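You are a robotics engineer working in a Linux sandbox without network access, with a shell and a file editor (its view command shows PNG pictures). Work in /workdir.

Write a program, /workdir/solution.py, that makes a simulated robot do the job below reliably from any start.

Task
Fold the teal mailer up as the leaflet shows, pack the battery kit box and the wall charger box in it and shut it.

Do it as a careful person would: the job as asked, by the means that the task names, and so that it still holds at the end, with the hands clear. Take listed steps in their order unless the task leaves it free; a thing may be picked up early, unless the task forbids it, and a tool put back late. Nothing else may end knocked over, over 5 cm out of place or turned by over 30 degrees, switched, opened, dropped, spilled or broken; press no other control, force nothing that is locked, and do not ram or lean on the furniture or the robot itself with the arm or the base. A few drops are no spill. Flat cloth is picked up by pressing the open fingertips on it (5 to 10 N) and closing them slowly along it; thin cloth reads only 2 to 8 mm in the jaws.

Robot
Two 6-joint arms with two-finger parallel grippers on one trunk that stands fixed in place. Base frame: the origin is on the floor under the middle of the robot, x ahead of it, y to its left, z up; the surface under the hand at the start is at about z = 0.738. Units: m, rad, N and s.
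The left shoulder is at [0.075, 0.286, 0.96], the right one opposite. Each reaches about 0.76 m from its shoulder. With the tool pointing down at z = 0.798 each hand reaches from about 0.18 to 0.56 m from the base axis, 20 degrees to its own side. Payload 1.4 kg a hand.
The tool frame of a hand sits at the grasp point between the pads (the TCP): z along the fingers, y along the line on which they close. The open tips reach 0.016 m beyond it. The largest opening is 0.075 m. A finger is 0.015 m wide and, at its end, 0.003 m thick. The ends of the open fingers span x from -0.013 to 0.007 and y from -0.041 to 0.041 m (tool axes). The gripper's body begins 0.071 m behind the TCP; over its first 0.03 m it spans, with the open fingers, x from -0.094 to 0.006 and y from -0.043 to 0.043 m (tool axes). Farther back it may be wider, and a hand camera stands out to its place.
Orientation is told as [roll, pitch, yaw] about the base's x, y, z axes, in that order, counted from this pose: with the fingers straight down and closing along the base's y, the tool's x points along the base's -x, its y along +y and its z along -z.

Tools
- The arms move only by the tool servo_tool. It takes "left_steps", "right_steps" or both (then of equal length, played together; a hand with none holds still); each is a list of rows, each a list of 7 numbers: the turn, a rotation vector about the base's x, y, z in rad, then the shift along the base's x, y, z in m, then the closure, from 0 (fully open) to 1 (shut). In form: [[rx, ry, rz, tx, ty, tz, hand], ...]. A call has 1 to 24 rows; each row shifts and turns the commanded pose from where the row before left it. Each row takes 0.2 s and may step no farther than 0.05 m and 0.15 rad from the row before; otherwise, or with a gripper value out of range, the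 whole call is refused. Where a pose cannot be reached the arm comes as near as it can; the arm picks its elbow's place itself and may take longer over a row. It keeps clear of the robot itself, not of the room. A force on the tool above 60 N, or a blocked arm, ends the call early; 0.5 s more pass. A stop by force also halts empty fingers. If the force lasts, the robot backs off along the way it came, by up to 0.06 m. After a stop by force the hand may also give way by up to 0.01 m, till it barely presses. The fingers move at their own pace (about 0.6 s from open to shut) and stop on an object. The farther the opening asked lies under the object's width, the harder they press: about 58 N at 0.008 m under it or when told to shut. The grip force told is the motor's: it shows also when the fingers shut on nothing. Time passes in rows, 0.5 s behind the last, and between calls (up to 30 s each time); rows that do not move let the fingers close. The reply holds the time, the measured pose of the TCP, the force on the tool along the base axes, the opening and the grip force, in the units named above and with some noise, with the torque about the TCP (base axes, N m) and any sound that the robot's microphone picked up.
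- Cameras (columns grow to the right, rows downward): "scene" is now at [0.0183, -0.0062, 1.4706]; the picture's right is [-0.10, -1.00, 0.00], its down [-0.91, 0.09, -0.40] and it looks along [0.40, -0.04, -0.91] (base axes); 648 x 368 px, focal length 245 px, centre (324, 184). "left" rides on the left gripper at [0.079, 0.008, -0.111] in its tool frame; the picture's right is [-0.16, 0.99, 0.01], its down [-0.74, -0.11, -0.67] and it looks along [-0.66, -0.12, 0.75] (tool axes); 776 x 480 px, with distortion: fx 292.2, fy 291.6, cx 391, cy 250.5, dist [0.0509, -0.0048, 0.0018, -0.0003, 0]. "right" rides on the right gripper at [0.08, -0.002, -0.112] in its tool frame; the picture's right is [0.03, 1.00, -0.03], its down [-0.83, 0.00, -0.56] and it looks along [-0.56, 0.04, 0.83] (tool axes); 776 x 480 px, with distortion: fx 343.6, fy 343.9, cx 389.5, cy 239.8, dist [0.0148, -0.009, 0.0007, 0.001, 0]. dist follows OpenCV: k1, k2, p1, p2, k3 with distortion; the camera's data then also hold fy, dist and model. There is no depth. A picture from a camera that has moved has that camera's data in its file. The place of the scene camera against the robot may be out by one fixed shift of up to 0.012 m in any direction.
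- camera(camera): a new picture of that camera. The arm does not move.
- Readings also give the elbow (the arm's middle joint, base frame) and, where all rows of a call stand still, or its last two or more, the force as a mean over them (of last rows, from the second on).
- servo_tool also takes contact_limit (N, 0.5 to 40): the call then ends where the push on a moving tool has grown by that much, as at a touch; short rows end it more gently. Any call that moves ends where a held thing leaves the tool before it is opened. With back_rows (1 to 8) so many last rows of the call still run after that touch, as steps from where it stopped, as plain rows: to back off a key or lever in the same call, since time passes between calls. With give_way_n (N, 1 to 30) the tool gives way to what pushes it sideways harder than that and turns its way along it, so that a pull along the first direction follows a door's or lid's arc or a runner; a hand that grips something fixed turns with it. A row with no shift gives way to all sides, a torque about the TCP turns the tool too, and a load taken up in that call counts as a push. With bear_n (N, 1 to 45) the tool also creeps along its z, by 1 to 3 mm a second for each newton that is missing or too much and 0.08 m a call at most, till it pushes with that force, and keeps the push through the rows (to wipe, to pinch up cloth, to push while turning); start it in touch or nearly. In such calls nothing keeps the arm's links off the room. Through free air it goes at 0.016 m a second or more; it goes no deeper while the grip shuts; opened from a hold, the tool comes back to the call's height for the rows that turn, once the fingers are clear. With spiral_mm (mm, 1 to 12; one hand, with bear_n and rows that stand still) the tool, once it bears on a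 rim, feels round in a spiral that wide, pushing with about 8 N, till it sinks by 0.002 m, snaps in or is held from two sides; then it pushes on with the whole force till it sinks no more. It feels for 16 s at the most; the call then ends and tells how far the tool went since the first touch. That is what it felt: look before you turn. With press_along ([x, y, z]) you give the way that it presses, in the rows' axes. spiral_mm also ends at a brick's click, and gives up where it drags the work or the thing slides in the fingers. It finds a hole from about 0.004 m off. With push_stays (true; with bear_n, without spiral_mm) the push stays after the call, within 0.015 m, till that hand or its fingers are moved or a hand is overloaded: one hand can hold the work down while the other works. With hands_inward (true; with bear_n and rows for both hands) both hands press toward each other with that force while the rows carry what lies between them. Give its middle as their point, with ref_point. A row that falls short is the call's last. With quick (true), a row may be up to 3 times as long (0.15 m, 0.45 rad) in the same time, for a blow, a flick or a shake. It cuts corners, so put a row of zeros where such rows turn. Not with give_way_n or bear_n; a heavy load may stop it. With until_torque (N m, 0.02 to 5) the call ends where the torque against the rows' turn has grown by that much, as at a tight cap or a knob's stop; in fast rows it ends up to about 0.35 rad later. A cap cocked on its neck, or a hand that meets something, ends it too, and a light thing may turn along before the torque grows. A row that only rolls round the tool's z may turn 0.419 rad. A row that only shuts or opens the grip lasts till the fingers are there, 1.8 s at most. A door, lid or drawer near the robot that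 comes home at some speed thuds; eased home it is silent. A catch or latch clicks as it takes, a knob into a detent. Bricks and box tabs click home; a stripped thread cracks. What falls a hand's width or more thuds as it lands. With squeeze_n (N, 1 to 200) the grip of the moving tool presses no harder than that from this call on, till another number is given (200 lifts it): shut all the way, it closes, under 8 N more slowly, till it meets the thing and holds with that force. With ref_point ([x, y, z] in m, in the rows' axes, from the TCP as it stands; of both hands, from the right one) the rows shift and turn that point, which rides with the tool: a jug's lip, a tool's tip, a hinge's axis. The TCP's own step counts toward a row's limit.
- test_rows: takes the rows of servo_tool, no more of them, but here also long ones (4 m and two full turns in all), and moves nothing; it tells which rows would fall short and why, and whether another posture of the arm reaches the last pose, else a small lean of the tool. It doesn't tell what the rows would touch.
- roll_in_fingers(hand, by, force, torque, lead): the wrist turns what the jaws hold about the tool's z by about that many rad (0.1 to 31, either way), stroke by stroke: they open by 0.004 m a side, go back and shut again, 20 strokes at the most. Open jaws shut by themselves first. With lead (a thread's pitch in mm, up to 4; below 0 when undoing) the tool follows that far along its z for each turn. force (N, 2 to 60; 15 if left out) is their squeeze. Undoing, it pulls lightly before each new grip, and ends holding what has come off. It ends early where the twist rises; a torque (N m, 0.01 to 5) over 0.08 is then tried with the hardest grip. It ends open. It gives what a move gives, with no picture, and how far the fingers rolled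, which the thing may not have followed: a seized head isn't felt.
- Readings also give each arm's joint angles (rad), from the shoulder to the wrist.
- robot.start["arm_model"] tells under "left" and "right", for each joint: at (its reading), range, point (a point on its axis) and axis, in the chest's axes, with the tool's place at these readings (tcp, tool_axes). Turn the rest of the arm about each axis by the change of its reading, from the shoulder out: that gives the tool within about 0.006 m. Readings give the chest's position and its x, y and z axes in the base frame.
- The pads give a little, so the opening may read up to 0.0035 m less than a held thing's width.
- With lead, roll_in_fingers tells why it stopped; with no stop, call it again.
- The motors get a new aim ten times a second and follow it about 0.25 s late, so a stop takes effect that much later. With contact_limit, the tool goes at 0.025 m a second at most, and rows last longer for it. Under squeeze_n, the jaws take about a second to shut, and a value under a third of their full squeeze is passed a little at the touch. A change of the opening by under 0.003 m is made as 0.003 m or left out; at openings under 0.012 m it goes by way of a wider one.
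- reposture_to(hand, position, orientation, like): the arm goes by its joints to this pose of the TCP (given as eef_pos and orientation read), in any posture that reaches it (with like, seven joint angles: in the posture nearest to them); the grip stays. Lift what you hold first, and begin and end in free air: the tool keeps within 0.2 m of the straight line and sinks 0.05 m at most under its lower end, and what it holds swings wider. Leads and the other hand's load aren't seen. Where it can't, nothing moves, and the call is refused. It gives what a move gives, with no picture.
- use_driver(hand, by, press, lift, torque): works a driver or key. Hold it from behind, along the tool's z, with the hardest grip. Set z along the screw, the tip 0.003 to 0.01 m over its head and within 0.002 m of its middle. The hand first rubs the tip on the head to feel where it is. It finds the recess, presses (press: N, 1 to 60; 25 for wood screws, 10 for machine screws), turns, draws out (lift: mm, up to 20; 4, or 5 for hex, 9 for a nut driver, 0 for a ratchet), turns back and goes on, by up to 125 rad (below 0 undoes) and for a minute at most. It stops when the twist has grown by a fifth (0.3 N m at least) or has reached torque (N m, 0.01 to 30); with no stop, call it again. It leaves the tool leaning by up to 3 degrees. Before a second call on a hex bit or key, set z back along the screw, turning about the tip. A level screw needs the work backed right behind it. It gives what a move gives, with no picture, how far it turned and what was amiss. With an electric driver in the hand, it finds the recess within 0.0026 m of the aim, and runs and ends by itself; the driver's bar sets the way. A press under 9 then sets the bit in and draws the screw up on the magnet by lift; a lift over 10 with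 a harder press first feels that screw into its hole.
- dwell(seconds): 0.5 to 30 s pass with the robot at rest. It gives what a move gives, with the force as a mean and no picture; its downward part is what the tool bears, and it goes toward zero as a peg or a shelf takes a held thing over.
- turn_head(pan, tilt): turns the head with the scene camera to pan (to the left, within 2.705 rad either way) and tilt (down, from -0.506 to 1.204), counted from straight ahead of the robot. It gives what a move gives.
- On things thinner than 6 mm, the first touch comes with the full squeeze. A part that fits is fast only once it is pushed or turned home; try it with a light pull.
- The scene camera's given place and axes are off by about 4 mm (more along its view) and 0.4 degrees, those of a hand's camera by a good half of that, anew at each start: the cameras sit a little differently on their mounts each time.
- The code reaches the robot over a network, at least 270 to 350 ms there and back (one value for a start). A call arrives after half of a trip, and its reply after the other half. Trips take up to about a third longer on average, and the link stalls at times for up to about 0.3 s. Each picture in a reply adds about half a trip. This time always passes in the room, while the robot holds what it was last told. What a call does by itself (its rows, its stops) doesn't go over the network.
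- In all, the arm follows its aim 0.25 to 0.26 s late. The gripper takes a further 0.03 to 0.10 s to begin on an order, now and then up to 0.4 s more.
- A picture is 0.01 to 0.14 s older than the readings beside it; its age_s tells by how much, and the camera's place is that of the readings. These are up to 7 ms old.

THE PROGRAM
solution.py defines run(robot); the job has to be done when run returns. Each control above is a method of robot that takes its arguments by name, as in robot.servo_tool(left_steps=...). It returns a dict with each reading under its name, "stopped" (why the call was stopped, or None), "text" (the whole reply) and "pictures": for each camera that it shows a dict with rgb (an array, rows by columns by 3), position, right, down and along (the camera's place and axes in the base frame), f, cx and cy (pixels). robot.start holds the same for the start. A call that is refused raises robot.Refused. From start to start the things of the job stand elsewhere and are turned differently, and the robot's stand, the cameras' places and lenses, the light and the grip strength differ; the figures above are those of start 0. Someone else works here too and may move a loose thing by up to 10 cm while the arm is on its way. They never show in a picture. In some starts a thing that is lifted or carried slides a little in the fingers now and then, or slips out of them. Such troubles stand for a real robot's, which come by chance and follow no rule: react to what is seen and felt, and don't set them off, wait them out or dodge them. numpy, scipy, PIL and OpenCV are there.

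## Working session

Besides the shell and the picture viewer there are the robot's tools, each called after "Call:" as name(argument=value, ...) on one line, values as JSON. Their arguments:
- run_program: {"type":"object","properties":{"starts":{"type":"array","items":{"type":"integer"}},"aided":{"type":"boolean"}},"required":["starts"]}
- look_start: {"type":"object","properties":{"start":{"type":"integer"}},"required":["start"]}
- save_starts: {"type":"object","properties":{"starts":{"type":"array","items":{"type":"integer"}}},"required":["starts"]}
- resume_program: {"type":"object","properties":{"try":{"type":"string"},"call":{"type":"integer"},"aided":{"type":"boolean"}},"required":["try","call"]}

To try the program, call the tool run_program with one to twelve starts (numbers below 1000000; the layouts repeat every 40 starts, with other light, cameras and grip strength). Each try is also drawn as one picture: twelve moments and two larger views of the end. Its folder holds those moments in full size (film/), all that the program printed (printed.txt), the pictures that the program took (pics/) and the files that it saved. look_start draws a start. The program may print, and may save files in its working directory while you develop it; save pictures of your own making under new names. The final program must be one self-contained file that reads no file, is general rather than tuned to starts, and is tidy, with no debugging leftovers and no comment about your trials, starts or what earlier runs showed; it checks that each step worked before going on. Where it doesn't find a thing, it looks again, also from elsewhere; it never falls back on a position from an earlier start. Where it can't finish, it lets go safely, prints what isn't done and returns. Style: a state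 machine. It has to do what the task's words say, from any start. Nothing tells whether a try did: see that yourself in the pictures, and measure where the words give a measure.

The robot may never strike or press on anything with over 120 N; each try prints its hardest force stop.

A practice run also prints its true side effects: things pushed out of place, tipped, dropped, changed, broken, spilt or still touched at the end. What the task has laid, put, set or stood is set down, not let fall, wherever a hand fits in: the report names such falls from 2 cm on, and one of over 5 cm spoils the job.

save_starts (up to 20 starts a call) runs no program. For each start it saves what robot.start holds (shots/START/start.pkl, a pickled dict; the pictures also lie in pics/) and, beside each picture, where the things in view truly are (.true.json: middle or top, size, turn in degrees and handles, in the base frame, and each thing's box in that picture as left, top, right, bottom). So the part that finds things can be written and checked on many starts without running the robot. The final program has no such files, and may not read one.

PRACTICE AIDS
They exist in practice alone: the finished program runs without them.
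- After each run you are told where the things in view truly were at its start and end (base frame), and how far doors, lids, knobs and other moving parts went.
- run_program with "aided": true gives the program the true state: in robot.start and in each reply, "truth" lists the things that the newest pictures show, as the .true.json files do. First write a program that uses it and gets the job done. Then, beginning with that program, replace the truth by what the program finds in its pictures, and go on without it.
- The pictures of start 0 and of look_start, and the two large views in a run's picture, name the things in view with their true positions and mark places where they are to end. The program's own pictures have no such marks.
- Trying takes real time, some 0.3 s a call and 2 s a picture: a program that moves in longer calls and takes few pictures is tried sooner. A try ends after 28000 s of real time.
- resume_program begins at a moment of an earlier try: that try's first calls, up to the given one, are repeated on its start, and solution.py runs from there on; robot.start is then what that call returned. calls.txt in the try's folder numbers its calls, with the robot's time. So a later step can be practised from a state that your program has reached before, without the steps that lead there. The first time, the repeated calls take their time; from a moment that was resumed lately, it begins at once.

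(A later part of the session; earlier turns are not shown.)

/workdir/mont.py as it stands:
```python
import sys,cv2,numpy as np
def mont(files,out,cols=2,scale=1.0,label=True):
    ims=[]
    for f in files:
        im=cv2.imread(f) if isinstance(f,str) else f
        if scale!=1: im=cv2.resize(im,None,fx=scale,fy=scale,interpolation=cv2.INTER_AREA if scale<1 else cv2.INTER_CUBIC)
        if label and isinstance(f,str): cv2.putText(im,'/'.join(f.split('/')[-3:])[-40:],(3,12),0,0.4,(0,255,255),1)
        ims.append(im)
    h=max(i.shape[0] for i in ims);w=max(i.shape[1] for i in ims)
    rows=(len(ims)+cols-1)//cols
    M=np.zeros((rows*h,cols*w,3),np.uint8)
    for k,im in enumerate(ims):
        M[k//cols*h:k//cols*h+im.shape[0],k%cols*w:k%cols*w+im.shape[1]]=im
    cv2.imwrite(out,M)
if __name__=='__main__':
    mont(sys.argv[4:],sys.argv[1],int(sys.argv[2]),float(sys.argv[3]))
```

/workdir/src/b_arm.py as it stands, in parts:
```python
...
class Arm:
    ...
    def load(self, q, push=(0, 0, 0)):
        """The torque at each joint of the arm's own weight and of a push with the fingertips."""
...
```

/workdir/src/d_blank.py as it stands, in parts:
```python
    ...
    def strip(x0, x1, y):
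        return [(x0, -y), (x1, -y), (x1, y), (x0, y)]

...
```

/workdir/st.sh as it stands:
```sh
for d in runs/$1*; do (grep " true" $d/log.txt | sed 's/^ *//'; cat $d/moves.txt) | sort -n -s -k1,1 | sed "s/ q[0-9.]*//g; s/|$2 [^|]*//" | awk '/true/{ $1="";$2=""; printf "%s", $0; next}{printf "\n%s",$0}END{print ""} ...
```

```bash
cd /workdir; cat > fsx.py <<'E'
import sys,glob,re,pickle
for run in sys.argv[1:]:
  for d in sorted(glob.glob('runs/%s*'%run)):
    try: L=open(d+'/log.txt').read().split('\n')
    except: continue
    M=[l for l in open(d+'/moves.txt')]
    for i,l in enumerate(L):
        if 'PLAN fold_side l' in l:
            n=int(l.split()[0])
            j=next((k for k in range(i+1,len(L)) if ' saw ' in L[k]),None)
            if j is None: continue
            e=int(L[j].split()[0]); res=' '.join(x.strip()[:60] for x in L[i+1:j])
            s=[f for f in sorted(glob.glob(d+'/sight_*.pkl')) if int(f[-8:-4])<=n]
            if not s: continue
            T=pickle.load(open(s[-1],'rb'))['true']
            print(d[5:],n,l.split()[3],'F%.0f B%.0f FE%.0f BE%.0f O%.0f'%tuple(T.get(k,-99) for k in('front','back','left front ear','left back ear','left outer')),'OK' if 'click' in res else 'FAIL '+res[10:50],re.findall(r'@\S+',L[j]))
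            ms=[m for m in M if n<int(m.split()[0])<e and '|l' in m and '|r' in m]
            for m in ms:
                a=m.split('|')[1].split(); b=m.split('|')[2].split()
                if int(a[1].split(',')[1])<200: 
                    print('     ',m.split()[0],*a[1:6],'|',*b[1:4])
                    if a[4].endswith(',-3'): break
E
python3 fsx.py 195 200
```

```text
195_start120 489 l[5,17,34,53] F-99 B-99 FE85 BE79 O0 OK ['@429,81/-2.3']
      501 -3,103,66 e-8.2,6.0,-8.6 F0,5,-1 p0,-1,-2 w70.2 | -16,-37,2 e-3.9,-1.3,-1.9 F-2,-0,22
      503 13,89,41 e7.9,-16.4,29.1 F-16,5,28 p0,0,-3 w38.6 | -13,-41,1 e-0.8,-5.3,-3.0 F0,-1,21
195_start121 419 l[10,14,33,57] F-99 B-99 FE84 BE82 O0 OK []
      430 4,100,67 e-6.2,3.4,-7.2 F-0,4,-0 p0,-1,-2 w69.9 | -19,-39,4 e-5.9,-3.8,-0.1 F0,-2,26
      432 11,105,10 e0.6,0.5,-2.2 F-3,1,5 p0,0,-3 w8.4 | -19,-39,4 e-6.2,-3.8,-0.1 F-1,-2,25
195_start130 531 l[13,18,33,57] F-99 B-99 FE84 BE84 O0 OK []
      543 7,99,71 e-6.0,1.8,-3.4 F1,4,0 p0,-1,-2 w69.5 | -20,-36,2 e-6.2,-0.7,-1.9 F-1,-1,20
      546 6,105,9 e-6.7,-0.1,-2.9 F-2,1,5 p0,0,-3 w8.8 | -21,-36,1 e-7.8,-0.5,-3.0 F0,-2,24
195_start134 447 l[5,14,35,57]M3@19 F-99 B-99 FE84 BE78 O-0 OK ['@438,162/-1.1']
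      456 -3,101,70 e-8.0,3.4,-4.3 F-0,6,-0 p-0,-1,-2 w69.9 | -15,-38,3 e-2.4,-3.5,-1.1 F-1,-2,23
      458 10,104,20 e5.1,-1.3,8.4 F-5,-0,10 p0,0,-3 w8.3 | -14,-40,2 e-1.1,-5.2,-2.6 F0,-1,21
195_start142 432 l[12,17,34,55] F-99 B-99 FE85 BE82 O0 OK ['@432,157/-3.8']
      444 6,102,67 e-5.8,4.8,-7.4 F-0,7,-0 p-0,-1,-2 w69.7 | -15,-39,3 e-3.2,-3.8,-1.5 F-1,-1,21
      446 21,96,34 e8.6,-8.8,21.9 F-18,-1,30 p0,0,-3 w30.3 | -13,-38,3 e-0.9,-3.2,-1.2 F-1,-2,22
195_start152 411 l[6,13,35,57]M3@19 F-99 B-99 FE85 BE78 O-99 OK ['@431,73/-1.9']
      423 2,97,73 e-4.0,-0.0,-2.2 F-0,2,3 p-0,-1,-2 w69.5 | -17,-37,3 e-4.6,-2.0,-1.6 F-0,-1,21
      425 20,89,34 e14.2,-16.4,22.3 F-9,2,17 p0,0,-3 w32.3 | -12,-42,2 e0.5,-7.1,-2.3 F1,-1,22
195_start154 455 l[12,17,34,57] F-99 B-99 FE85 BE85 O0 OK ['@434,170/-1.8']
      467 5,101,69 e-6.9,4.2,-5.6 F-1,5,0 p-0,-1,-2 w69.9 | -12,-37,5 e-0.3,-2.3,1.0 F0,-2,24
      469 12,106,15 e-0.1,0.8,3.1 F-4,-0,7 p0,0,-3 w8.7 | -13,-38,5 e-0.8,-2.6,0.7 F-1,-3,23
195_start155 383 l[5,13,35,47] F-99 B-99 FE84 BE77 O0 FAIL ides: the finger has slipped off the car ['@438,102/-4.5']
      395 -1,101,67 e-5.6,4.0,-7.4 F-1,5,-1 p-0,-1,-2 w70.1 | -14,-36,4 e-2.5,-1.5,-0.4 F-0,-2,22
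      397 26,87,45 e21.3,-18.2,32.5 F-16,4,26 p0,0,-3 w38.1 | -7,-42,3 e5.0,-6.8,-1.4 F1,-2,22
195_start155 438 l[4,18,36,55] F-99 B-99 FE84 BE79 O47 OK ['@441,63/-5.0']
      444 3,164,74 e-1.8,-0.9,0.6 F0,1,1 p0,0,0 w70.1 | -15,-37,4 e-3.3,-2.0,-0.1 F-2,-3,22
      446 2,92,89 e-2.5,7.8,-13.9 F2,1,-2 p-0,0,-2 w70.1 | -15,-37,4 e-3.4,-2.3,-0.3 F-1,-1,23
      449 20,100,20 e15.5,-5.0,8.0 F2,-1,4 p0,0,-3 w8.3 | -7,-46,2 e4.9,-10.9,-1.7 F-1,-3,25
195_start156 365 l[7,13,34,47]M3@19 F-99 B-99 FE84 BE80 O0 FAIL  []
      375 2,102,67 e-5.8,5.3,-7.6 F-1,4,3 p-0,-1,-2 w69.5 | -17,-36,4 e-4.0,-1.0,-0.6 F-0,-2,22
      377 11,104,25 e3.6,-1.0,13.0 F-9,3,15 p0,-0,-3 w14.1 | -18,-37,3 e-4.8,-1.8,-1.1 F-0,-1,22
195_start156 404 l[8,17,34,55]M3@7 F-99 B-99 FE84 BE82 O50 OK ['@430,28/-1.0']
      410 0,132,51 e0.1,-0.7,-0.1 F-1,2,3 p0,0,0 w63.8 | -15,-38,5 e-4.2,-1.8,0.4 F-2,-2,22
      412 23,102,35 e14.5,-3.5,22.6 F-13,7,25 p0,0,-3 w8.7 | -10,-44,3 e0.4,-7.6,-0.9 F-0,-2,24
195_start157 542 l[17,13,33,57] F-99 B-99 FE84 BE80 O0 FAIL ides: the finger has slipped off the car ['@450,66/-5.5']
      553 8,104,67 e-9.0,6.5,-7.0 F1,4,-1 p0,-1,-2 w69.6 | -17,-38,2 e-5.1,-2.8,-2.0 F1,-1,22
      555 36,89,37 e19.0,-15.7,25.3 F-6,1,13 p0,-0,-3 w30.4 | -10,-42,2 e2.0,-7.0,-2.1 F2,-1,20
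195_start157 597 l[18,17,32,55]R8@2 F-99 B-99 FE84 BE81 O48 FAIL ped in row 17 (left hand): the held thin ['@454,52/-8.4']
      604 8,142,57 e-1.1,-0.9,3.2 F-1,0,2 p0,0,0 w74.8 | -19,-37,3 e-5.3,-2.1,-1.9 F-0,-0,22
      609 57,87,38 e38.3,-17.7,26.5 F-6,3,17 p0,0,-3 w9.9 | -1,-50,2 e13.0,-15.4,-2.2 F1,-4,24
195_start157 653 l[18,18,33,55] F-99 B-99 FE84 BE81 O50 FAIL ides: the finger has slipped off the car ['@452,49/-9.0']
      659 9,135,54 e-1.1,-2.0,1.2 F-2,0,2 p0,0,0 w69.6 | -15,-35,4 e-2.7,0.4,-0.3 F0,-0,19
      663 54,76,53 e36.0,-29.4,40.7 F-8,4,17 p0,-0,-3 w31.0 | 0,-52,2 e12.6,-17.3,-2.0 F3,-2,21
195_start157 703 l[17,18,33,55]T5@2 F-99 B-99 FE84 BE81 O50 OK ['@443,64/-3.1']
      709 7,136,55 e-1.5,-1.6,1.6 F-1,1,2 p0,0,0 w70.8 | -17,-36,2 e-4.5,-1.1,-1.6 F0,0,20
      716 28,96,14 e11.1,-9.2,2.2 F1,0,3 p0,-0,-3 w8.4 | -7,-43,2 e5.0,-8.2,-2.2 F1,-2,24
195_start158 444 l[5,15,35,57] F-99 B-99 FE84 BE78 O-99 FAIL ped in row 12 (left hand): the held thin ['@445,73/-6.5']
      453 1,98,72 e-3.8,0.5,-2.6 F1,3,0 p-0,-1,-2 w69.8 | -11,-37,4 e-3.3,-1.5,-0.4 F-1,-3,22
      455 29,87,38 e24.2,-18.1,26.1 F-8,2,16 p0,0,-3 w28.1 | -5,-44,2 e3.0,-8.5,-1.8 F1,-2,23
195_start158 495 l[20,18,32,55]R9@2 F-99 B-99 FE84 BE79 O48 FAIL ped in row 1 (left hand): the held thing ['@450,69/-11.3']
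      502 13,143,55 e2.6,1.0,1.6 F-0,1,3 p0,0,0 w74.9 | -14,-35,4 e-2.9,-0.7,-0.4 F-2,-1,21
      508 52,110,34 e32.2,5.1,21.8 F-1,3,13 p0,0,-3 w0.0 | -3,-43,2 e8.4,-8.7,-2.0 F1,-2,23
195_start158 547 l[5,18,35,55] F-99 B-99 FE84 BE80 O50 FAIL ped in row 13 (left hand): the held thin ['@445,79/-8.3']
      553 3,158,76 e-1.9,-2.2,0.4 F0,0,2 p0,0,0 w70.1 | -17,-37,4 e-3.7,-1.1,-0.4 F-2,-2,22
      557 -3,94,85 e-7.4,8.0,-13.3 F2,1,-2 p0,0,-2 w70.1 | -17,-37,3 e-4.0,-1.4,-0.8 F0,-1,22
      559 -2,103,8 e-6.6,-2.1,-3.6 F-1,-3,7 p0,0,-3 w10.3 | -10,-42,2 e2.7,-6.4,-2.0 F-0,-2,24
195_start158 615 l[18,18,33,55]M4@7 F-99 B-99 FE84 BE80 O51 OK ['@436,81/-3.5']
      621 9,135,53 e-0.3,0.0,-0.1 F-2,0,2 p0,0,0 w68.4 | -17,-36,3 e-5.0,-1.2,-1.1 F-1,-1,22
      624 13,102,9 e-4.8,-2.9,-2.8 F-3,0,3 p0,-0,-3 w8.4 | -13,-40,3 e-0.7,-5.3,-1.3 F-0,-3,24
195_start159 499 l[4,15,36,57]M3@27 F-99 B-99 FE84 BE82 O0 OK []
      508 -3,97,71 e-7.8,-0.1,-3.9 F1,2,-1 p0,-1,-2 w69.6 | -14,-34,3 e-3.1,-1.2,-1.5 F-1,-0,21
      510 -1,105,11 e-5.5,-0.0,-0.8 F-5,-0,6 p0,0,-3 w8.4 | -15,-35,3 e-3.6,-1.7,-1.9 F-1,-0,21
200_start160 431 l[12,17,34,57]M3@19 F-99 B-99 FE85 BE80 O0 OK []
      440 6,102,69 e-5.7,5.0,-5.9 F1,4,1 p0,-1,-2 w70.2 | -16,-38,3 e-3.7,-2.5,-1.4 F-2,-0,22
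      442 18,101,31 e6.4,-4.4,18.7 F-12,2,20 p0,0,-3 w22.0 | -16,-37,2 e-3.9,-2.4,-1.9 F-1,-2,24
200_start161 480 l[8,14,34,57] F-99 B-99 FE84 BE80 O0 OK []
      490 2,100,67 e-5.9,3.3,-7.2 F-0,4,0 p-0,-1,-2 w69.7 | -15,-37,5 e-0.2,-1.7,1.1 F-0,-3,23
      494 17,105,17 e8.3,0.2,4.6 F-2,0,3 p0,-0,-3 w8.7 | -16,-38,3 e-1.5,-3.4,-1.3 F-2,-3,25
200_start162 399 l[6,13,35,58] F-99 B-99 FE84 BE77 O0 FAIL ides: the finger has slipped off the car ['@437,49/-4.7']
      411 -1,101,62 e-6.6,4.3,-12.5 F0,5,1 p-0,-1,-2 w70.3 | -16,-39,2 e-4.5,-2.1,-2.3 F0,0,21
      413 22,81,44 e16.2,-23.5,31.9 F-14,7,25 p0,-0,-3 w41.3 | -10,-46,1 e2.5,-9.1,-2.9 F1,0,21
200_start162 440 l[5,18,34,55] F-99 B-99 FE84 BE77 O47 OK ['@450,41/-8.6']
      446 3,166,73 e-2.5,-2.1,-1.1 F-1,0,2 p0,0,0 w70.0 | -18,-37,2 e-5.6,-2.1,-2.3 F0,-0,23
      450 1,94,78 e-4.7,6.4,-15.0 F3,2,-3 p0,-0,-2 w70.0 | -17,-37,2 e-4.7,-1.7,-2.0 F-1,-1,23
      452 23,92,31 e17.6,-13.2,18.6 F-4,1,10 p0,-0,-3 w21.1 | -8,-45,2 e3.8,-10.2,-2.5 F1,-2,22
200_start163 383 l[12,14,34,57] F-99 B-99 FE85 BE81 O0 OK ['@428,73/-0.3']
      394 6,103,67 e-6.1,5.6,-7.8 F-1,6,0 p-0,-1,-2 w69.7 | -15,-38,3 e-2.9,-2.7,-1.0 F-0,-0,23
      396 19,100,29 e7.0,-4.6,17.1 F-10,2,17 p0,-0,-3 w23.8 | -15,-38,2 e-3.4,-3.3,-1.8 F-0,-1,23
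200_start164 449 l[12,17,34,55]M3@19 F-99 B-99 FE85 BE80 O0 OK ['@437,161/-3.8']
      461 5,97,69 e-7.0,-0.4,-5.2 F1,3,0 p0,-1,-2 w69.8 | -15,-38,4 e-2.7,-2.8,-0.1 F-2,-2,22
      463 15,98,26 e3.3,-6.6,14.2 F-9,0,18 p0,-0,-3 w22.7 | -12,-39,3 e-0.3,-3.6,-1.3 F0,-2,21
200_start165 398 l[6,14,35,57]M3@19 F-99 B-99 FE84 BE78 O0 OK ['@423,101/-3.0']
      409 3,100,69 e-2.7,2.4,-6.0 F0,4,0 p-0,-1,-2 w69.9 | -15,-39,3 e-3.1,-3.6,-1.3 F-0,0,22
      411 25,90,36 e19.7,-14.5,24.3 F-10,1,19 p0,0,-3 w33.1 | -9,-43,2 e2.5,-7.8,-1.9 F1,-1,21
200_start166 372 l[17,13,33,57]M3@19 F-99 B-99 FE84 BE80 O0 OK []
      384 7,98,70 e-10.1,1.2,-3.9 F1,4,0 p0,-1,-2 w70.4 | -17,-36,3 e-4.9,-0.7,-1.3 F-1,-1,23
      386 15,98,29 e-2.2,-6.8,17.2 F-14,-0,22 p0,-0,-3 w28.8 | -17,-36,2 e-5.4,-1.4,-2.2 F1,-0,23
200_start167 388 l[6,15,35,57]M3@19 F-99 B-99 FE84 BE78 O0 FAIL ped in row 12 (left hand): the held thin ['@440,139/-5.9']
      400 -5,103,65 e-11.0,5.6,-9.9 F0,5,-1 p0,-1,-2 w69.9 | -15,-38,1 e-5.4,-2.7,-3.6 F-0,-1,21
      402 17,88,43 e11.1,-17.1,31.4 F-20,5,36 p0,-0,-3 w36.0 | -8,-41,-0 e1.1,-5.5,-4.7 F-1,-3,24
200_start167 465 l[5,19,34,55] F-99 B-99 FE84 BE78 O47 OK ['@439,139/-4.5']
      471 2,165,75 e-2.4,-1.1,0.6 F1,2,0 p0,0,0 w69.9 | -19,-42,1 e-2.5,-3.0,-3.1 F-1,-1,23
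      475 -0,93,86 e-5.1,6.6,-10.3 F1,2,-2 p-0,0,-2 w70.0 | -18,-41,1 e-1.8,-2.6,-2.3 F-1,-2,22
      477 16,96,37 e11.6,-9.3,24.9 F-11,0,22 p0,0,-3 w20.7 | -13,-46,0 e2.9,-7.3,-3.5 F1,-1,21
200_start168 398 l[6,14,35,57]M3@19 F-99 B-99 FE85 BE78 O0 OK ['@432,130/-2.3']
      407 -1,97,69 e-6.7,0.1,-5.6 F0,4,0 p0,-1,-2 w69.6 | -15,-37,3 e-2.7,-1.9,-0.8 F-2,-1,22
      409 13,97,29 e6.5,-7.5,17.2 F-13,0,23 p0,0,-3 w24.9 | -14,-40,2 e-1.5,-4.6,-2.3 F-0,-0,21
200_start169 456 l[12,13,34,57] F-99 B-99 FE85 BE85 O0 OK []
      468 15,99,71 e3.0,2.3,-3.1 F1,3,0 p0,-1,-2 w69.8 | -17,-36,2 e-3.8,-1.0,-2.4 F-0,-0,21
      470 19,105,12 e7.2,-0.2,0.2 F-3,1,6 p0,-0,-3 w9.0 | -17,-37,1 e-4.5,-1.9,-2.9 F-0,1,21
200_start170 504 l[5,13,35,56]M3@19 F-99 B-99 FE84 BE79 O0 OK ['@414,148/-3.0']
      514 4,98,73 e-1.1,0.4,-1.1 F2,3,-1 p-0,-1,-2 w69.7 | -18,-35,3 e-5.7,-0.1,-1.2 F-1,-1,20
      516 13,98,27 e8.0,-6.8,15.5 F-12,0,21 p0,0,-3 w23.0 | -16,-36,2 e-3.7,-1.3,-1.7 F1,-0,21
200_start171 333 l[18,13,33,48]M3@19 F-99 B-99 FE84 BE79 O0 OK ['@419,63/-2.1']
      344 17,96,71 e-1.7,-1.1,-3.6 F1,3,0 p-0,-1,-2 w69.9 | -19,-38,1 e-6.2,-2.2,-2.8 F-0,-1,21
      346 25,95,35 e6.9,-10.0,23.2 F-14,3,23 p0,0,-3 w32.7 | -19,-37,1 e-7.1,-1.5,-3.3 F-0,2,21
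```

```bash
cd /workdir; for a in "195_start120 501 516" "200_start165 409 422" "200_start171 344 354" "195_start152 423 436" "195_start158 557 575" "195_start156 375 390" "195_start155 446 460"; do echo $a; set -- $a; awk -v a=$2 -v b=$3 '$1>=a && $1<=b' runs/$1/moves.txt | sed "s/ q[0-9.]*//g; s/|r \([^ ]*\) [^|]*/| \1/" | grep '|'; done; for d in runs/200_* runs/195_*; do n=$(grep "PLAN fold_side r" $d/log.txt | head -1 | cut -d' ' -f1); [ -n "$n" ] && awk -v a=$n '$1>a && $1<a+20' $d/moves.txt | grep '|r [^|]*,-3 w' | head -1 | sed "s/ q[0-9.]*//g"; done
```

```text
195_start120 501 516
501 |l -3,103,66 e-8.2,6.0,-8.6 F0,5,-1 p0,-1,-2 w70.2 | -16,-37,2
503 |l 13,89,41 e7.9,-16.4,29.1 F-16,5,28 p0,0,-3 w38.6 | -13,-41,1
504 |l 20,88,38 e14.8,-16.7,26.4 F-12,1,22 p0,0,-3 w38.2 | -13,-41,1
505 |l 23,93,34 e18.3,-12.3,22.1 F-8,1,16 p0,0,-3 w28.9 | -13,-41,1
506 |l 26,98,30 e20.6,-7.5,17.9 F-5,1,11 p0,0,-3 w17.5 | -13,-41,1
507 |l 26,101,29 e20.9,-3.8,17.4 F-3,2,10 p0,0,-3 w8.6 | -13,-41,1
508 |l 24,104,11 e19.1,-3.8,5.1 F-4,2,35 p6,-0,-40 w11.7 | -13,-40,1
509 |l 24,101,11 e18.4,-6.3,4.7 F-7,5,37 p6,-0,-40 w9.0 | -13,-41,1
510 |l 24,101,11 e19.3,0.3,5.8 F-5,2,43 p7,0,-48 w9.7 | -13,-40,1
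511 |l 25,97,11 e19.9,-4.5,5.1 F-7,-1,42 p7,0,-48 w19.1 | -13,-40,1
513 |l 25,99,11 e19.6,-2.7,5.2 F-4,3,34 p6,-0,-40 w10.9 | -13,-41,1
514 |l 25,100,11 e19.6,0.9,5.5 F-4,1,41 p7,0,-49 w10.9 | -13,-40,1
515 |l 26,100,11 e20.4,0.6,5.9 F-6,0,43 p7,0,-49 w12.5 | -13,-40,1
200_start165 409 422
409 |l 3,100,69 e-2.7,2.4,-6.0 F0,4,0 p-0,-1,-2 w69.9 | -15,-39,3
411 |l 25,90,36 e19.7,-14.5,24.3 F-10,1,19 p0,0,-3 w33.1 | -9,-43,2
412 |l 29,94,31 e23.2,-10.8,19.2 F-5,1,12 p0,0,-3 w24.7 | -10,-43,2
413 |l 29,101,30 e23.4,-4.4,17.8 F-2,2,9 p0,0,-3 w8.8 | -10,-43,2
414 |l 26,103,11 e20.9,-4.2,4.5 F-1,1,29 p6,-0,-40 w13.5 | -10,-43,1
415 |l 27,101,11 e21.2,-6.5,4.7 F-4,7,32 p6,-0,-40 w9.7 | -10,-43,1
416 |l 28,102,11 e21.9,0.4,5.0 F-1,1,37 p7,0,-48 w11.8 | -10,-43,1
417 |l 29,99,10 e23.1,-2.2,5.0 F-2,-1,37 p7,0,-48 w22.0 | -10,-43,1
419 |l 27,100,10 e21.7,-1.3,4.9 F-2,8,30 p6,-0,-40 w9.2 | -11,-43,1
420 |l 29,100,11 e23.3,-0.0,5.2 F-2,-0,42 p8,0,-56 w10.4 | -11,-43,1
421 |l 30,101,11 e24.0,0.2,5.4 F-5,-0,45 p8,0,-56 w14.0 | -11,-43,1
200_start171 344 354
344 |l 17,96,71 e-1.7,-1.1,-3.6 F1,3,0 p-0,-1,-2 w69.9 | -19,-38,1
346 |l 25,95,35 e6.9,-10.0,23.2 F-14,3,23 p0,0,-3 w32.7 | -19,-37,1
347 |l 32,98,29 e13.3,-6.7,16.8 F-9,2,16 p0,0,-3 w25.1 | -19,-37,1
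348 |l 34,104,24 e15.4,-0.9,11.9 F-4,2,11 p0,0,-3 w8.4 | -20,-37,1
349 |l 32,107,9 e13.4,-0.9,2.5 F-7,2,38 p6,0,-40 w11.9 | -20,-35,1
350 |l 32,105,9 e13.8,-2.1,2.6 F-11,7,40 p6,0,-40 w9.5 | -20,-35,1
351 |l 31,105,8 e13.3,0.2,2.1 F-7,3,45 p7,0,-48 w10.5 | -20,-35,1
352 |l 33,103,6 e14.8,-1.6,0.5 F-7,0,44 p7,0,-48 w17.0 | -20,-35,1
195_start152 423 436
423 |l 2,97,73 e-4.0,-0.0,-2.2 F-0,2,3 p-0,-1,-2 w69.5 | -17,-37,3
425 |l 20,89,34 e14.2,-16.4,22.3 F-9,2,17 p0,0,-3 w32.3 | -12,-42,2
426 |l 23,93,31 e17.6,-12.2,18.6 F-5,1,11 p0,0,-3 w22.7 | -12,-42,2
427 |l 24,99,27 e18.4,-6.1,15.2 F-2,1,8 p0,0,-3 w8.5 | -12,-42,2
428 |l 17,99,8 e11.2,-8.5,2.4 F-2,-0,33 p6,0,-40 w12.5 | -12,-41,2
429 |l 17,98,8 e11.1,-9.5,2.1 F-6,4,35 p6,0,-40 w9.2 | -12,-41,2
430 |l 18,98,8 e12.1,-0.4,3.0 F-4,0,42 p7,-0,-48 w10.0 | -12,-41,2
431 |l 19,94,8 e13.1,-4.1,2.3 F-4,1,44 p7,-0,-48 w18.0 | -12,-40,2
433 |l 18,96,9 e12.2,-1.9,3.4 F-1,4,31 p6,0,-40 w9.0 | -12,-41,2
434 |l 18,96,7 e12.8,-0.1,1.8 F-4,1,43 p8,0,-51 w10.0 | -12,-41,2
435 |l 19,96,6 e13.6,-0.1,1.0 F-6,-2,44 p8,0,-51 w11.2 | -12,-41,2
195_start158 557 575
557 |l -3,94,85 e-7.4,8.0,-13.3 F2,1,-2 p0,0,-2 w70.1 | -17,-37,3
559 |l -2,103,8 e-6.6,-2.1,-3.6 F-1,-3,7 p0,0,-3 w10.3 | -10,-42,2
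560 |l -5,104,-1 e-9.9,-3.9,-6.8 F-9,6,42 p6,0,-40 w12.5 | -10,-41,2
561 |l -5,101,-1 e-10.1,-6.3,-7.4 F-10,9,43 p6,0,-40 w9.6 | -10,-41,2
562 |l -4,101,-1 e-7.8,2.3,-6.1 F-5,1,44 p6,0,-43 w10.1 | -10,-41,2
563 |l -3,99,-1 e-7.6,-1.5,-6.6 F-6,0,39 p6,0,-43 w14.9 | -10,-41,2
566 |l -2,101,-1 e-6.9,0.2,-6.7 F-8,3,41 p6,0,-40 w9.1 | -2,-37,9
567 |l -2,101,-2 e-6.9,0.7,-7.1 F-8,-2,46 p7,-0,-46 w9.6 | -3,-37,8
568 |l 0,100,-2 e-4.2,-0.3,-6.9 F-7,-1,45 p7,-0,-46 w13.7 | -3,-36,8
571 |l 2,102,-1 e-2.3,1.2,-6.0 F-6,1,40 p6,0,-40 w8.9 | -3,-36,9
572 |l 3,101,-2 e-2.1,0.4,-7.0 F-8,-1,49 p8,0,-52 w9.6 | -3,-36,9
573 |l 4,101,-1 e-0.3,-0.3,-6.5 F-8,-1,50 p8,0,-52 w12.7 | -3,-36,9
575 |l 5,102,-0 e0.5,1.2,-5.7 F-5,-1,39 p6,0,-40 w8.9 | -3,-36,9
195_start156 375 390
375 |l 2,102,67 e-5.8,5.3,-7.6 F-1,4,3 p-0,-1,-2 w69.5 | -17,-36,4
377 |l 11,104,25 e3.6,-1.0,13.0 F-9,3,15 p0,-0,-3 w14.1 | -18,-37,3
378 |l 13,106,18 e5.5,1.2,6.0 F-4,2,9 p0,-0,-3 w8.4 | -18,-37,3
379 |l 12,111,10 e4.6,3.7,4.2 F-10,3,42 p6,-0,-40 w11.8 | -18,-36,3
380 |l 13,108,11 e5.9,0.3,5.1 F-12,7,44 p6,-0,-40 w9.5 | -17,-36,3
381 |l 12,109,10 e4.9,2.4,3.9 F-8,2,43 p6,-0,-43 w10.3 | -18,-36,3
382 |l 13,104,9 e5.3,-4.3,3.1 F-8,0,42 p6,-0,-43 w20.9 | -18,-36,3
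384 |l 13,104,9 e5.3,-4.1,2.8 F-10,2,42 p6,-0,-40 w17.9 | -17,-36,3
385 |l 13,106,9 e5.3,0.2,3.3 F-10,4,47 p7,-0,-45 w18.6 | -17,-36,3
386 |l 14,106,9 e6.0,1.5,3.6 F-9,4,48 p7,-0,-45 w18.6 | -17,-36,3
388 |l 13,106,9 e5.8,1.2,3.7 F-8,6,45 p6,-0,-40 w16.7 | -17,-36,3
389 |l 13,105,9 e6.4,0.4,3.7 F-7,2,47 p7,-0,-45 w17.5 | -17,-36,3
390 |l 13,105,9 e5.9,-1.2,3.6 F-8,1,46 p7,-0,-45 w17.5 | -17,-36,3
195_start155 446 460
446 |l 2,92,89 e-2.5,7.8,-13.9 F2,1,-2 p-0,0,-2 w70.1 | -15,-37,4
449 |l 20,100,20 e15.5,-5.0,8.0 F2,-1,4 p0,0,-3 w8.3 | -7,-46,2
450 |l 18,104,11 e13.7,-4.0,4.7 F-6,1,38 p6,0,-40 w11.8 | -7,-45,2
451 |l 18,102,10 e13.5,-5.6,4.2 F-9,5,40 p6,0,-40 w9.3 | -7,-46,2
452 |l 19,100,11 e14.9,-1.2,5.6 F-6,-1,47 p7,0,-48 w9.9 | -7,-45,2
453 |l 20,97,10 e15.1,-5.4,4.6 F-9,-2,46 p7,0,-48 w18.9 | -7,-45,2
455 |l 19,98,10 e14.7,-4.5,4.6 F-5,-0,36 p6,0,-40 w15.0 | -7,-45,2
456 |l 20,98,11 e15.1,-0.3,5.3 F-4,-2,43 p7,0,-48 w15.4 | -7,-45,2
457 |l 20,98,11 e15.2,-0.4,5.4 F-5,-1,44 p7,0,-48 w15.4 | -7,-45,2
459 |l 20,99,11 e15.2,0.7,5.4 F-0,-1,34 p6,0,-40 w11.5 | -7,-45,2
460 |l 20,100,11 e15.3,0.6,5.7 F-2,-3,43 p8,0,-53 w11.5 | -7,-45,2
474 |l -9,45,4 e-3.3,1.9,0.1 F-2,-0,24 p-0,-0,-18 w0.0 |r 6,-97,13 e-0.2,8.0,1.3 F-4,-6,5 p0,0,-3 w25.8
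536 |l -17,40,3 e-2.9,3.9,-0.7 F-1,1,24 p-0,-0,-18 w0.0 |r 8,-96,16 e2.6,8.7,3.6 F-3,-7,4 p0,0,-3 w26.8
509 |l -14,40,1 e-4.3,0.7,-2.4 F0,0,20 p-0,-0,-18 w0.0 |r 11,-103,16 e2.6,1.5,4.4 F-3,-4,7 p0,0,-3 w8.3
429 |l -14,32,5 e-3.0,3.2,0.5 F-1,1,23 p-0,-0,-18 w0.0 |r 7,-97,14 e-2.1,8.3,1.6 F-4,-7,7 p0,0,-3 w26.2
495 |l -17,41,4 e-5.1,2.3,0.0 F-2,1,25 p-0,0,-18 w0.0 |r 9,-105,14 e2.1,-0.1,2.0 F-2,-2,3 p0,-0,-3 w8.6
447 |l -15,48,2 e-3.7,2.3,-1.4 F-0,-0,21 p-0,0,-18 w0.0 |r 15,-104,15 e1.7,1.3,2.7 F-2,-2,5 p0,-0,-3 w8.5
416 |l -21,36,2 e-6.9,1.7,-1.5 F-0,1,25 p-0,0,-18 w0.0 |r 13,-104,14 e1.4,0.6,2.0 F-2,-3,2 p0,-0,-3 w8.5
508 |l -21,35,1 e-7.2,0.9,-2.7 F1,0,20 p-0,0,-18 w0.0 |r 13,-98,15 e0.9,7.3,2.7 F-4,-7,7 p0,-0,-3 w22.6
442 |l -28,37,1 e-5.3,1.3,-2.7 F-1,-0,24 p-0,0,-18 w0.0 |r 10,-106,12 e0.2,-0.5,0.2 F-4,-4,5 p0,-0,-3 w8.7
497 |l -16,28,2 e-3.4,0.6,-1.7 F-0,-0,22 p-0,-0,-18 w0.0 |r 8,-104,10 e-4.3,0.8,-2.0 F-2,-1,3 p0,0,-3 w8.5
548 |l 3,58,2 e-4.6,1.8,-0.9 F-2,-0,24 p-0,0,-18 w0.0 |r 7,-104,13 e-0.4,1.0,0.9 F-2,-2,4 p0,-0,-3 w8.7
376 |l -12,42,4 e-3.0,0.7,-0.3 F-2,1,25 p-0,-0,-18 w0.0 |r 10,-105,13 e-1.6,-0.4,1.0 F-3,-2,4 p0,0,-3 w8.4
542 |l -17,44,4 e-4.3,1.7,-0.1 F-1,-0,23 p-0,-0,-18 w0.0 |r 6,-97,13 e-1.1,7.7,0.9 F-4,-7,7 p0,0,-3 w25.0
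461 |l -20,38,3 e-4.4,2.7,-1.1 F-0,1,23 p-0,0,-18 w0.0 |r 11,-96,13 e-0.4,9.0,0.9 F-3,-7,5 p0,-0,-3 w26.7
572 |l -18,42,4 e-6.3,1.1,-0.2 F-1,1,24 p-0,0,-18 w0.0 |r 10,-106,11 e-1.9,-0.5,-0.6 F-3,-3,4 p0,-0,-3 w8.5
500 |l -19,42,-1 e-8.4,3.1,-4.9 F-2,2,26 p-0,-0,-18 w0.0 |r 9,-104,11 e0.5,0.8,-1.2 F-2,-2,3 p0,0,-3 w8.6
483 |l -20,39,2 e-5.1,3.0,-1.9 F-0,-0,23 p-0,0,-18 w0.0 |r 11,-107,12 e-0.9,-2.4,-0.1 F-2,-2,2 p0,-0,-3 w8.5
458 |l -17,32,3 e-4.7,0.6,-1.0 F-1,-1,21 p-0,0,-18 w0.0 |r 11,-107,13 e0.3,-1.5,0.6 F-2,-2,3 p0,-0,-3 w8.3
516 |l -23,38,-2 e-8.2,3.7,-5.7 F-2,0,27 p-0,0,-18 w0.0 |r 12,-107,13 e0.1,-1.9,0.9 F-2,-2,2 p0,-0,-3 w8.7
518 |l -10,36,3 e-2.7,4.7,-1.4 F-1,1,23 p-0,-0,-18 w0.0 |r 15,-96,15 e1.6,9.3,3.2 F-4,-7,4 p0,0,-3 w25.0
448 |l -16,36,5 e-2.0,1.0,1.2 F-1,1,24 p-0,-0,-18 w0.0 |r 11,-96,12 e-0.9,8.7,0.2 F-4,-7,4 p0,0,-3 w26.6
767 |l -21,45,3 e-4.1,5.3,-1.2 F-1,-0,25 p-0,0,-18 w0.0 |r 11,-103,9 e-0.7,1.9,-3.4 F-2,-1,2 p0,-0,-3 w8.4
649 |l -0,16,-2 e-8.0,2.1,-7.2 F-2,-0,25 p-0,0,-18 w0.0 |r 6,-106,12 e0.1,-0.5,-0.3 F-2,-1,4 p0,-0,-3 w8.6
547 |l -14,40,2 e-5.3,2.1,-1.5 F-0,0,22 p-0,-0,-18 w0.0 |r 5,-104,16 e0.5,1.2,4.0 F-2,-1,4 p0,0,-3 w8.4
```

```bash
cd /workdir; for d in runs/18[1-57-9]_* runs/19[0-47-9]_* runs/20[23]_*; do a=$(stat -c %Y $d/solution.py); b=$(stat -c %Y $d/film); echo "$d $(date -d @$a +%H:%M) $((b-a))s $(head -1 $d/log.txt 2>/dev/null| cut -c1-70) $(tail -1 $d/log.txt 2>/dev/null | cut -c1-40)"; done; P=runs/206_start205/pics; python3 mont.py tmp/m.png 3 0.7 $P/919_left.png $P/968_left.png $P/1037_left.png $P/1086_left.png $P/1087_right.png $P/799_right.png; cat exp/one.py exp/w8.py exp/f2.py; ls -lt exp | head -5
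```

```text
runs/181_start94 15:52 -1799164367s resumed /workdir/runs/180_start94/ck_0408_.pkl END clear 433 real 57 cpu 5
runs/182_start124 16:08 -1799165336s resumed /workdir/runs/180_start124/ck_0866_.pkl END clear 908 real 98 cpu 10
runs/183_start124 16:46 -1799167589s resumed /workdir/runs/180_start124/ck_0846_.pkl END clear 960 real 240 cpu 11
runs/184_start124 17:22 -1799169773s resumed /workdir/runs/180_start124/ck_0866_.pkl END done 946 real 175 cpu 11
runs/185_start92 17:28 -1799170094s resumed /workdir/runs/180_start92/ck_0438_.pkl END clear 479 real 134 cpu 19
runs/187_start141 18:48 1223s resumed /workdir/runs/186_start141/ck_0481_.pkl END clear 524 real 68 cpu 4
runs/188_start141 19:09 132s resumed /workdir/runs/186_start141/ck_0481_.pkl END pack 576 real 104 cpu 3
runs/189_start141 19:13 356s resumed /workdir/runs/186_start141/ck_0481_.pkl END pack 628 real 318 cpu 2
runs/190_start141 19:23 252s resumed /workdir/runs/186_start141/ck_0481_.pkl END pack 644 real 209 cpu 4
runs/191_start141 19:33 173s resumed /workdir/runs/186_start141/ck_0481_.pkl w44.8 g5.3 | w44.8 g6.5 | END clear 570 
runs/192_start141 19:38 211s resumed /workdir/runs/186_start141/ck_0481_.pkl w48.0 g6.5 | w48.0 g5.9 | w48.1 g5.6 | w
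runs/193_start143 19:46 1061s resumed /workdir/runs/186_start143/ck_0459_.pkl END done 523 real 162 cpu 13
runs/194_start143 20:04 111s resumed /workdir/runs/186_start143/ck_0459_.pkl END clear 484 real 77 cpu 10
runs/197_start154 20:54 342s resumed /workdir/runs/195_start154/ck_0039_.pkl END clear 292 real 277 cpu 17
runs/198_start154 21:06 213s resumed /workdir/runs/197_start154/ck_0166_.pkl END clear 210 real 52 cpu 4
runs/199_start121 21:14 1297s resumed /workdir/runs/195_start121/ck_0684_.pkl END done 706 real 28 cpu 2
runs/202_start178 05:27 273s  
runs/203_start178 05:32 140s  
MOST=1; UNTIL=lambda job: job.rig.robot.n>FROM[1]+5
MOST=1
def SETUP(job):
    m=job.mailer; S=job.rig.robot
    path,=job.begin(*({hand: partial(press_lid, m)} for hand in HANDS)); h=path.hand; a=job.arms[h]
    job.follow(path,1,3)
    def note(tag):
        job.rig.look('scene'); job.rig.look(OTHER[h])
        log(tag,fm((inv(m.place)@a.tip)[:3,3],p=1),'F',fm(a.force,1),*['%s=%.1f'%(SHORT[n],S.truth[t]['now']) for n,t in TRUE.items() if t in S.truth and S.truth[t]['n']>S.n-3 and n in ('lid','flap','back','front','left wing','right wing')],*[(n[0],S.truth[n]['centre']) for n in CARTONS if n in S.truth])
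    for f in (4,12,20,28):
        job.rig.move({h:[replace(path.stops[4],force=-f*EZ,pause=2)]}); note(f)
    job.follow(path,5); note('off')
    job.state='done'
def SETUP(job):
    R=job.rig.robot.r; rng=np.random.default_rng(1); out=[]
    for still in HANDS:
      mover=OTHER[still]; A=job.arms[still]; B=job.arms[mover]; s=SIDE[still]
      for p,att in (((.5,.12,.83),(90,-10,5)),((.42,.05,.85),(45,25,-20))):
        job.travel({h:a.rest for h,a in job.arms.items()})
        job.travel({still:A.reach(pose((p[0],s*p[1],p[2]),attitude(-s*-att[0]*-1,att[1],-s*att[2])))[0]})
        job.rig.open_to(mover,WIDE)
        for k in range(60):
            T=pose((rng.uniform(.2,.5),-s*.3,rng.uniform(.9,1.05)),attitude(s*rng.uniform(30,110),rng.uniform(5,50),s*rng.uniform(-40,50)))
            if B.reach(T)[1]>0: continue
            sh,tu=gap(B.aim,T); rows=[np.r_[tu,sh,0].tolist()]+[[0,0,0,0,s*.025,0,0]]*23
            t=R.test_rows(**{mover+'_steps':rows})['text']
            out.append((still,A.aim_q,A.q,T,t))
    pickle.dump(out,open('probe.pkl','wb'))
UNTIL=lambda job:True
total 184
-rw-r--r-- 1 agent agent  725 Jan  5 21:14 w8.py
-rw-r--r-- 1 agent agent  561 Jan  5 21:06 w7.py
-rw-r--r-- 1 agent agent  768 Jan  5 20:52 w6.py
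-rw-r--r-- 1 agent agent   85 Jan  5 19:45 u.pystat: cannot statx 'runs/181_start94/film': No such file or directory
stat: cannot statx 'runs/182_start124/film': No such file or directory
stat: cannot statx 'runs/183_start124/film': No such file or directory
stat: cannot statx 'runs/184_start124/film': No such file or directory
stat: cannot statx 'runs/185_start92/film': No such file or directory
```

View /workdir/tmp/m.png

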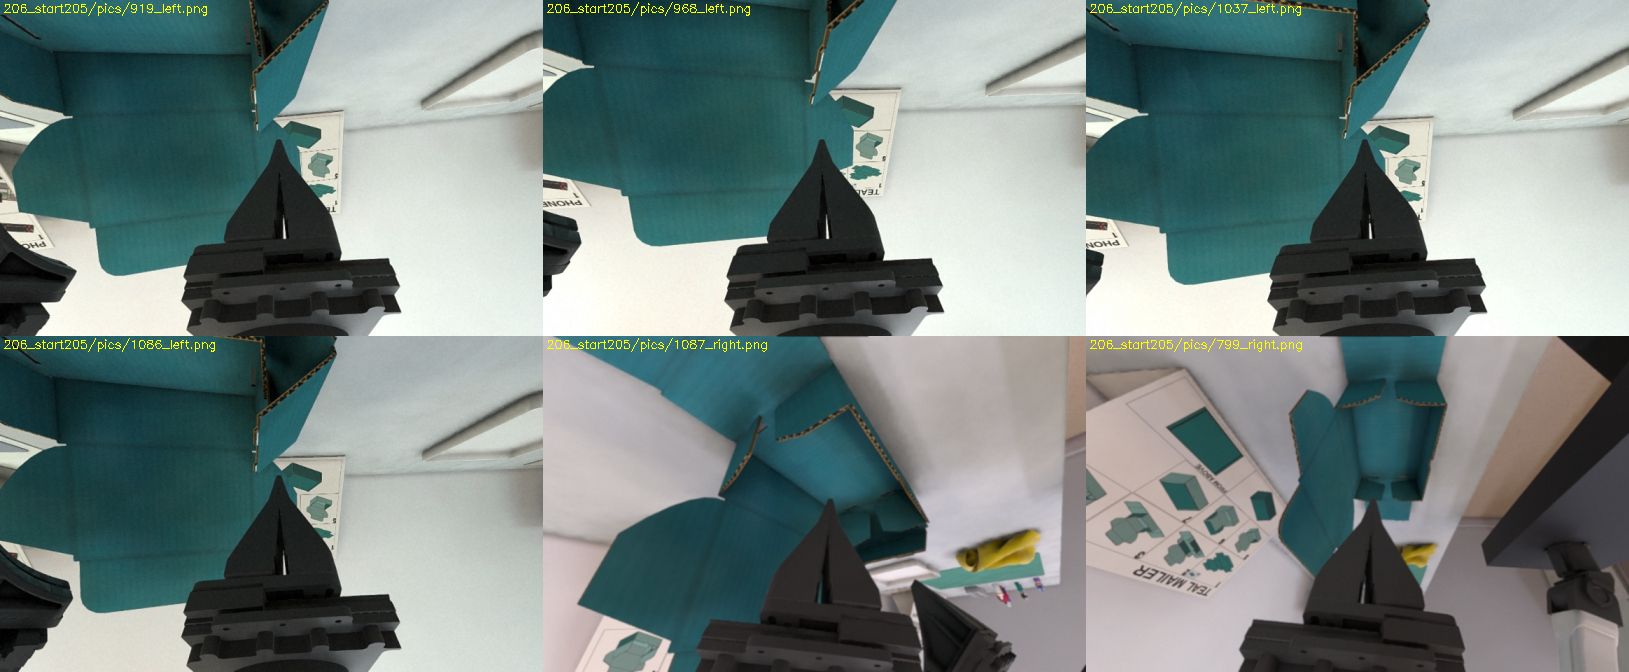

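```bash
cd /workdir; for d in $(grep -l "PLAN fold_side" runs/1[3-9]*/log.txt | xargs grep -l " true .*lO=" ); do echo -n "$(dirname $d) "; done; echo; for r in $(grep -l "PLAN fold_side l" runs/1[3-9]*/log.txt | xargs grep -l " true .*lO=" | tail -3); do d=$(basename $(dirname $r)); echo == $d; grep PLAN $r; sh st.sh $d r | cut -c1-150 | head -36; done
```

```text
runs/152_start38 runs/154_start38 runs/155_start34 
== 152_start38
447 PLAN fold_side l[9,14,34,57] r[-14,35,38,29,8]  3s
452 |l 13,266,3 e3.2,2.1,1.9 F-2,-2,1 p0,0,0 w0.0 
454 |l 6,238,0 e-3.4,-0.7,-1.0 F2,4,-1 p0,0,0 w0.0 
460 |l -3,103,67 e-12.3,5.9,-7.9 F0,5,-0 p-0,-1,-2 w70.2   @494,74,743/-1 B=79 lFE=115 lBE=106 lO=93 lT=19 lI=37 rT=2
462 |l -1,93,59 e-10.1,4.2,-3.4 F1,2,1 p0,-0,-2 w70.2   @494,74,743/-1 B=79 lFE=113 lBE=105 lO=93 lT=41 lI=38 rT=2
464 |l -0,91,46 e-9.2,2.3,-0.2 F-4,2,6 p0,0,-3 w64.4   @494,74,743/-1 B=79 lFE=105 lBE=100 lO=92 lT=54 lI=51 rT=2
466 |l 4,88,37 e-5.5,0.4,2.6 F-1,-1,1 p0,0,-3 w56.2   @494,74,743/-1 B=79 lFE=91 lBE=93 lO=90 lT=52 lI=72 rT=2
468 |l 6,89,27 e-3.7,0.8,1.7 F-2,1,4 p0,0,-3 w47.9   @494,74,743/-1 B=80 lFE=90 lBE=91 lO=90 lT=46 lI=94 rT=2
470 |l 7,91,20 e-2.7,0.7,3.1 F-3,2,6 p0,0,-3 w38.5   @494,74,743/-1 B=80 lFE=89 lBE=89 lO=89 lT=46 lI=105 rT=2
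472 |l 7,101,17 e-2.5,-4.4,5.2 F-5,0,7 p0,0,-3 w22.0   @494,74,743/-1 B=82 lFE=90 lBE=90 lO=90 lT=51 lI=115 rT=2
474 |l 7,107,16 e-2.1,1.7,3.8 F-5,1,6 p0,0,-3 w8.6   @494,74,743/-1 B=83 lFE=90 lBE=90 lO=90 lT=58 lI=121 rT=2
476 |l 7,105,16 e-2.1,0.0,3.5 F-2,0,-0 p0,0,0 w13.0   @494,74,743/-1 B=83 lFE=90 lBE=90 lO=90 lT=56 lI=119 rT=2
478 |l 9,105,11 e-0.3,-2.6,4.3 F-5,2,9 p0,0,-3 w13.0   @494,74,743/-1 B=83 lFE=90 lBE=90 lO=90 lT=58 lI=120 rT=2
480 |l 9,108,5 e-0.3,0.1,-1.3 F-7,-2,39 p6,0,-40 w12.6   @494,74,743/-1 B=84 lFE=90 lBE=90 lO=90 lT=69 lI=111 rT=2
482 |l 9,108,4 e-0.2,0.1,-1.6 F-7,-2,38 p6,0,-40 w12.6   @494,74,743/-1 lFE=90 lBE=90 lO=90 lT=73 lI=107 rT=2
484 |l 9,106,4 e-0.7,-1.1,-2.5 F-11,3,41 p6,0,-40 w9.4   @494,74,743/-1 lFE=90 lBE=90 lO=90 lT=78 lI=103 rT=2
486 |l 9,105,4 e0.9,0.3,-0.9 F-6,-0,36 p6,0,-40 w9.0   @494,74,743/-1 lFE=90 lBE=90 lO=90 lT=77 lI=103 rT=2
488 |l 9,103,3 e-0.5,-2.9,-2.8 F-3,-3,29 p6,0,-40 w15.1   @494,74,743/-1 lFE=90 lBE=90 lO=90 lT=90 lI=91 rT=2
490 |l 9,103,2 e-0.7,-3.3,-3.8 F-3,-4,38 p7,0,-49 w15.1   @494,74,743/-1 lFE=90 lBE=90 lO=90 lT=92 lI=88 rT=2
492 |l 10,105,15 e0.5,-0.2,1.5 F1,-1,-2 p0,0,0 w15.1   @494,74,743/-1 F=87 lFE=90 lBE=90 lO=90 lT=92 lI=87 rT=2
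494 |l 7,105,15 e-1.9,0.4,0.5 F1,-1,-2 p0,0,0 w44.3   @494,74,743/-1 F=88 lFE=90 lBE=90 lO=90 lT=92 lI=87 rT=2
496 |l 9,106,98 e-0.2,0.8,2.8 F-1,0,-2 p0,0,0 w44.3   @494,74,743/-1 F=88 lFE=90 lBE=90 lO=90 lT=92 lI=87 rT=2
== 154_start38
447 PLAN fold_side l[9,14,34,57] r[-14,35,38,29,8]  3s
452 |l 8,264,2 e-1.4,-0.7,0.3 F-3,-3,1 p0,0,0 w0.0 
456 |l 5,237,0 e-4.7,-1.7,-1.3 F2,3,-0 p0,0,0 w0.0 
461 |l -2,100,68 e-11.2,2.9,-6.0 F-0,5,-1 p-0,-1,-2 w70.2   @494,74,743/-1 B=79 lFE=113 lBE=105 lO=93 lT=19 lI=37 rT=2
464 |l 8,106,19 e-1.4,1.2,7.5 F-7,2,12 p0,0,-3 w8.3   @494,74,743/-1 B=82 lFE=90 lBE=90 lO=90 lT=56 lI=124 rT=2
466 |l 11,107,6 e1.7,-0.7,-0.5 F-6,-1,38 p6,0,-40 w12.2   @494,74,743/-1 B=83 lFE=90 lBE=90 lO=90 lT=67 lI=112 rT=2
468 |l 11,105,5 e1.5,-2.0,-0.9 F-9,3,40 p6,0,-40 w9.4   @494,74,743/-1 B=84 lFE=90 lBE=90 lO=90 lT=70 lI=110 rT=2
470 |l 11,104,5 e2.1,0.2,-1.1 F-5,-1,42 p7,0,-48 w10.1   @494,74,743/-1 lFE=90 lBE=90 lO=90 lT=77 lI=103 rT=2
472 |l 11,104,3 e1.9,-1.0,-3.0 F-6,-2,42 p7,0,-48 w13.0   @494,74,743/-1 F=87 lFE=90 lBE=90 lO=90 lT=94 lI=86 rT=2
476 |l 9,103,99 e-0.7,-1.5,3.7 F-1,0,-2 p0,0,0 w43.9   @494,74,743/-1 F=88 lFE=90 lBE=90 lO=90 lT=94 lI=86 rT=2
== 155_start34
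559 PLAN fold_side l[12,15,34,57] r[-13,35,43,26,10]  3s
564 |l 9,260,5 e-3.3,-4.0,3.6 F-3,-3,1 p0,0,0 w0.0 
568 |l 9,236,1 e-2.8,-1.3,-0.4 F2,4,-2 p0,0,0 w0.0 
574 |l 7,98,72 e-4.6,0.4,-2.2 F0,3,-1 p-0,-1,-2 w70.3 
576 |l 6,105,9 e-6.2,0.1,-3.0 F-3,-1,5 p0,0,-3 w8.4   @479,167,736/-1 lFE=90 lBE=90 lO=90 lT=59 lI=121 rT=2
578 |l 5,105,-1 e-7.0,-2.1,-6.7 F-4,-0,36 p6,-0,-40 w12.6   @479,167,736/-1 lFE=90 lBE=90 lO=90 lT=94 lI=86 rT=2
581 |l 20,103,97 e8.3,-2.0,2.4 F-0,-0,-2 p0,0,0 w44.5   @479,167,736/-1 lFE=90 lBE=90 lO=90 lT=94 lI=86
```

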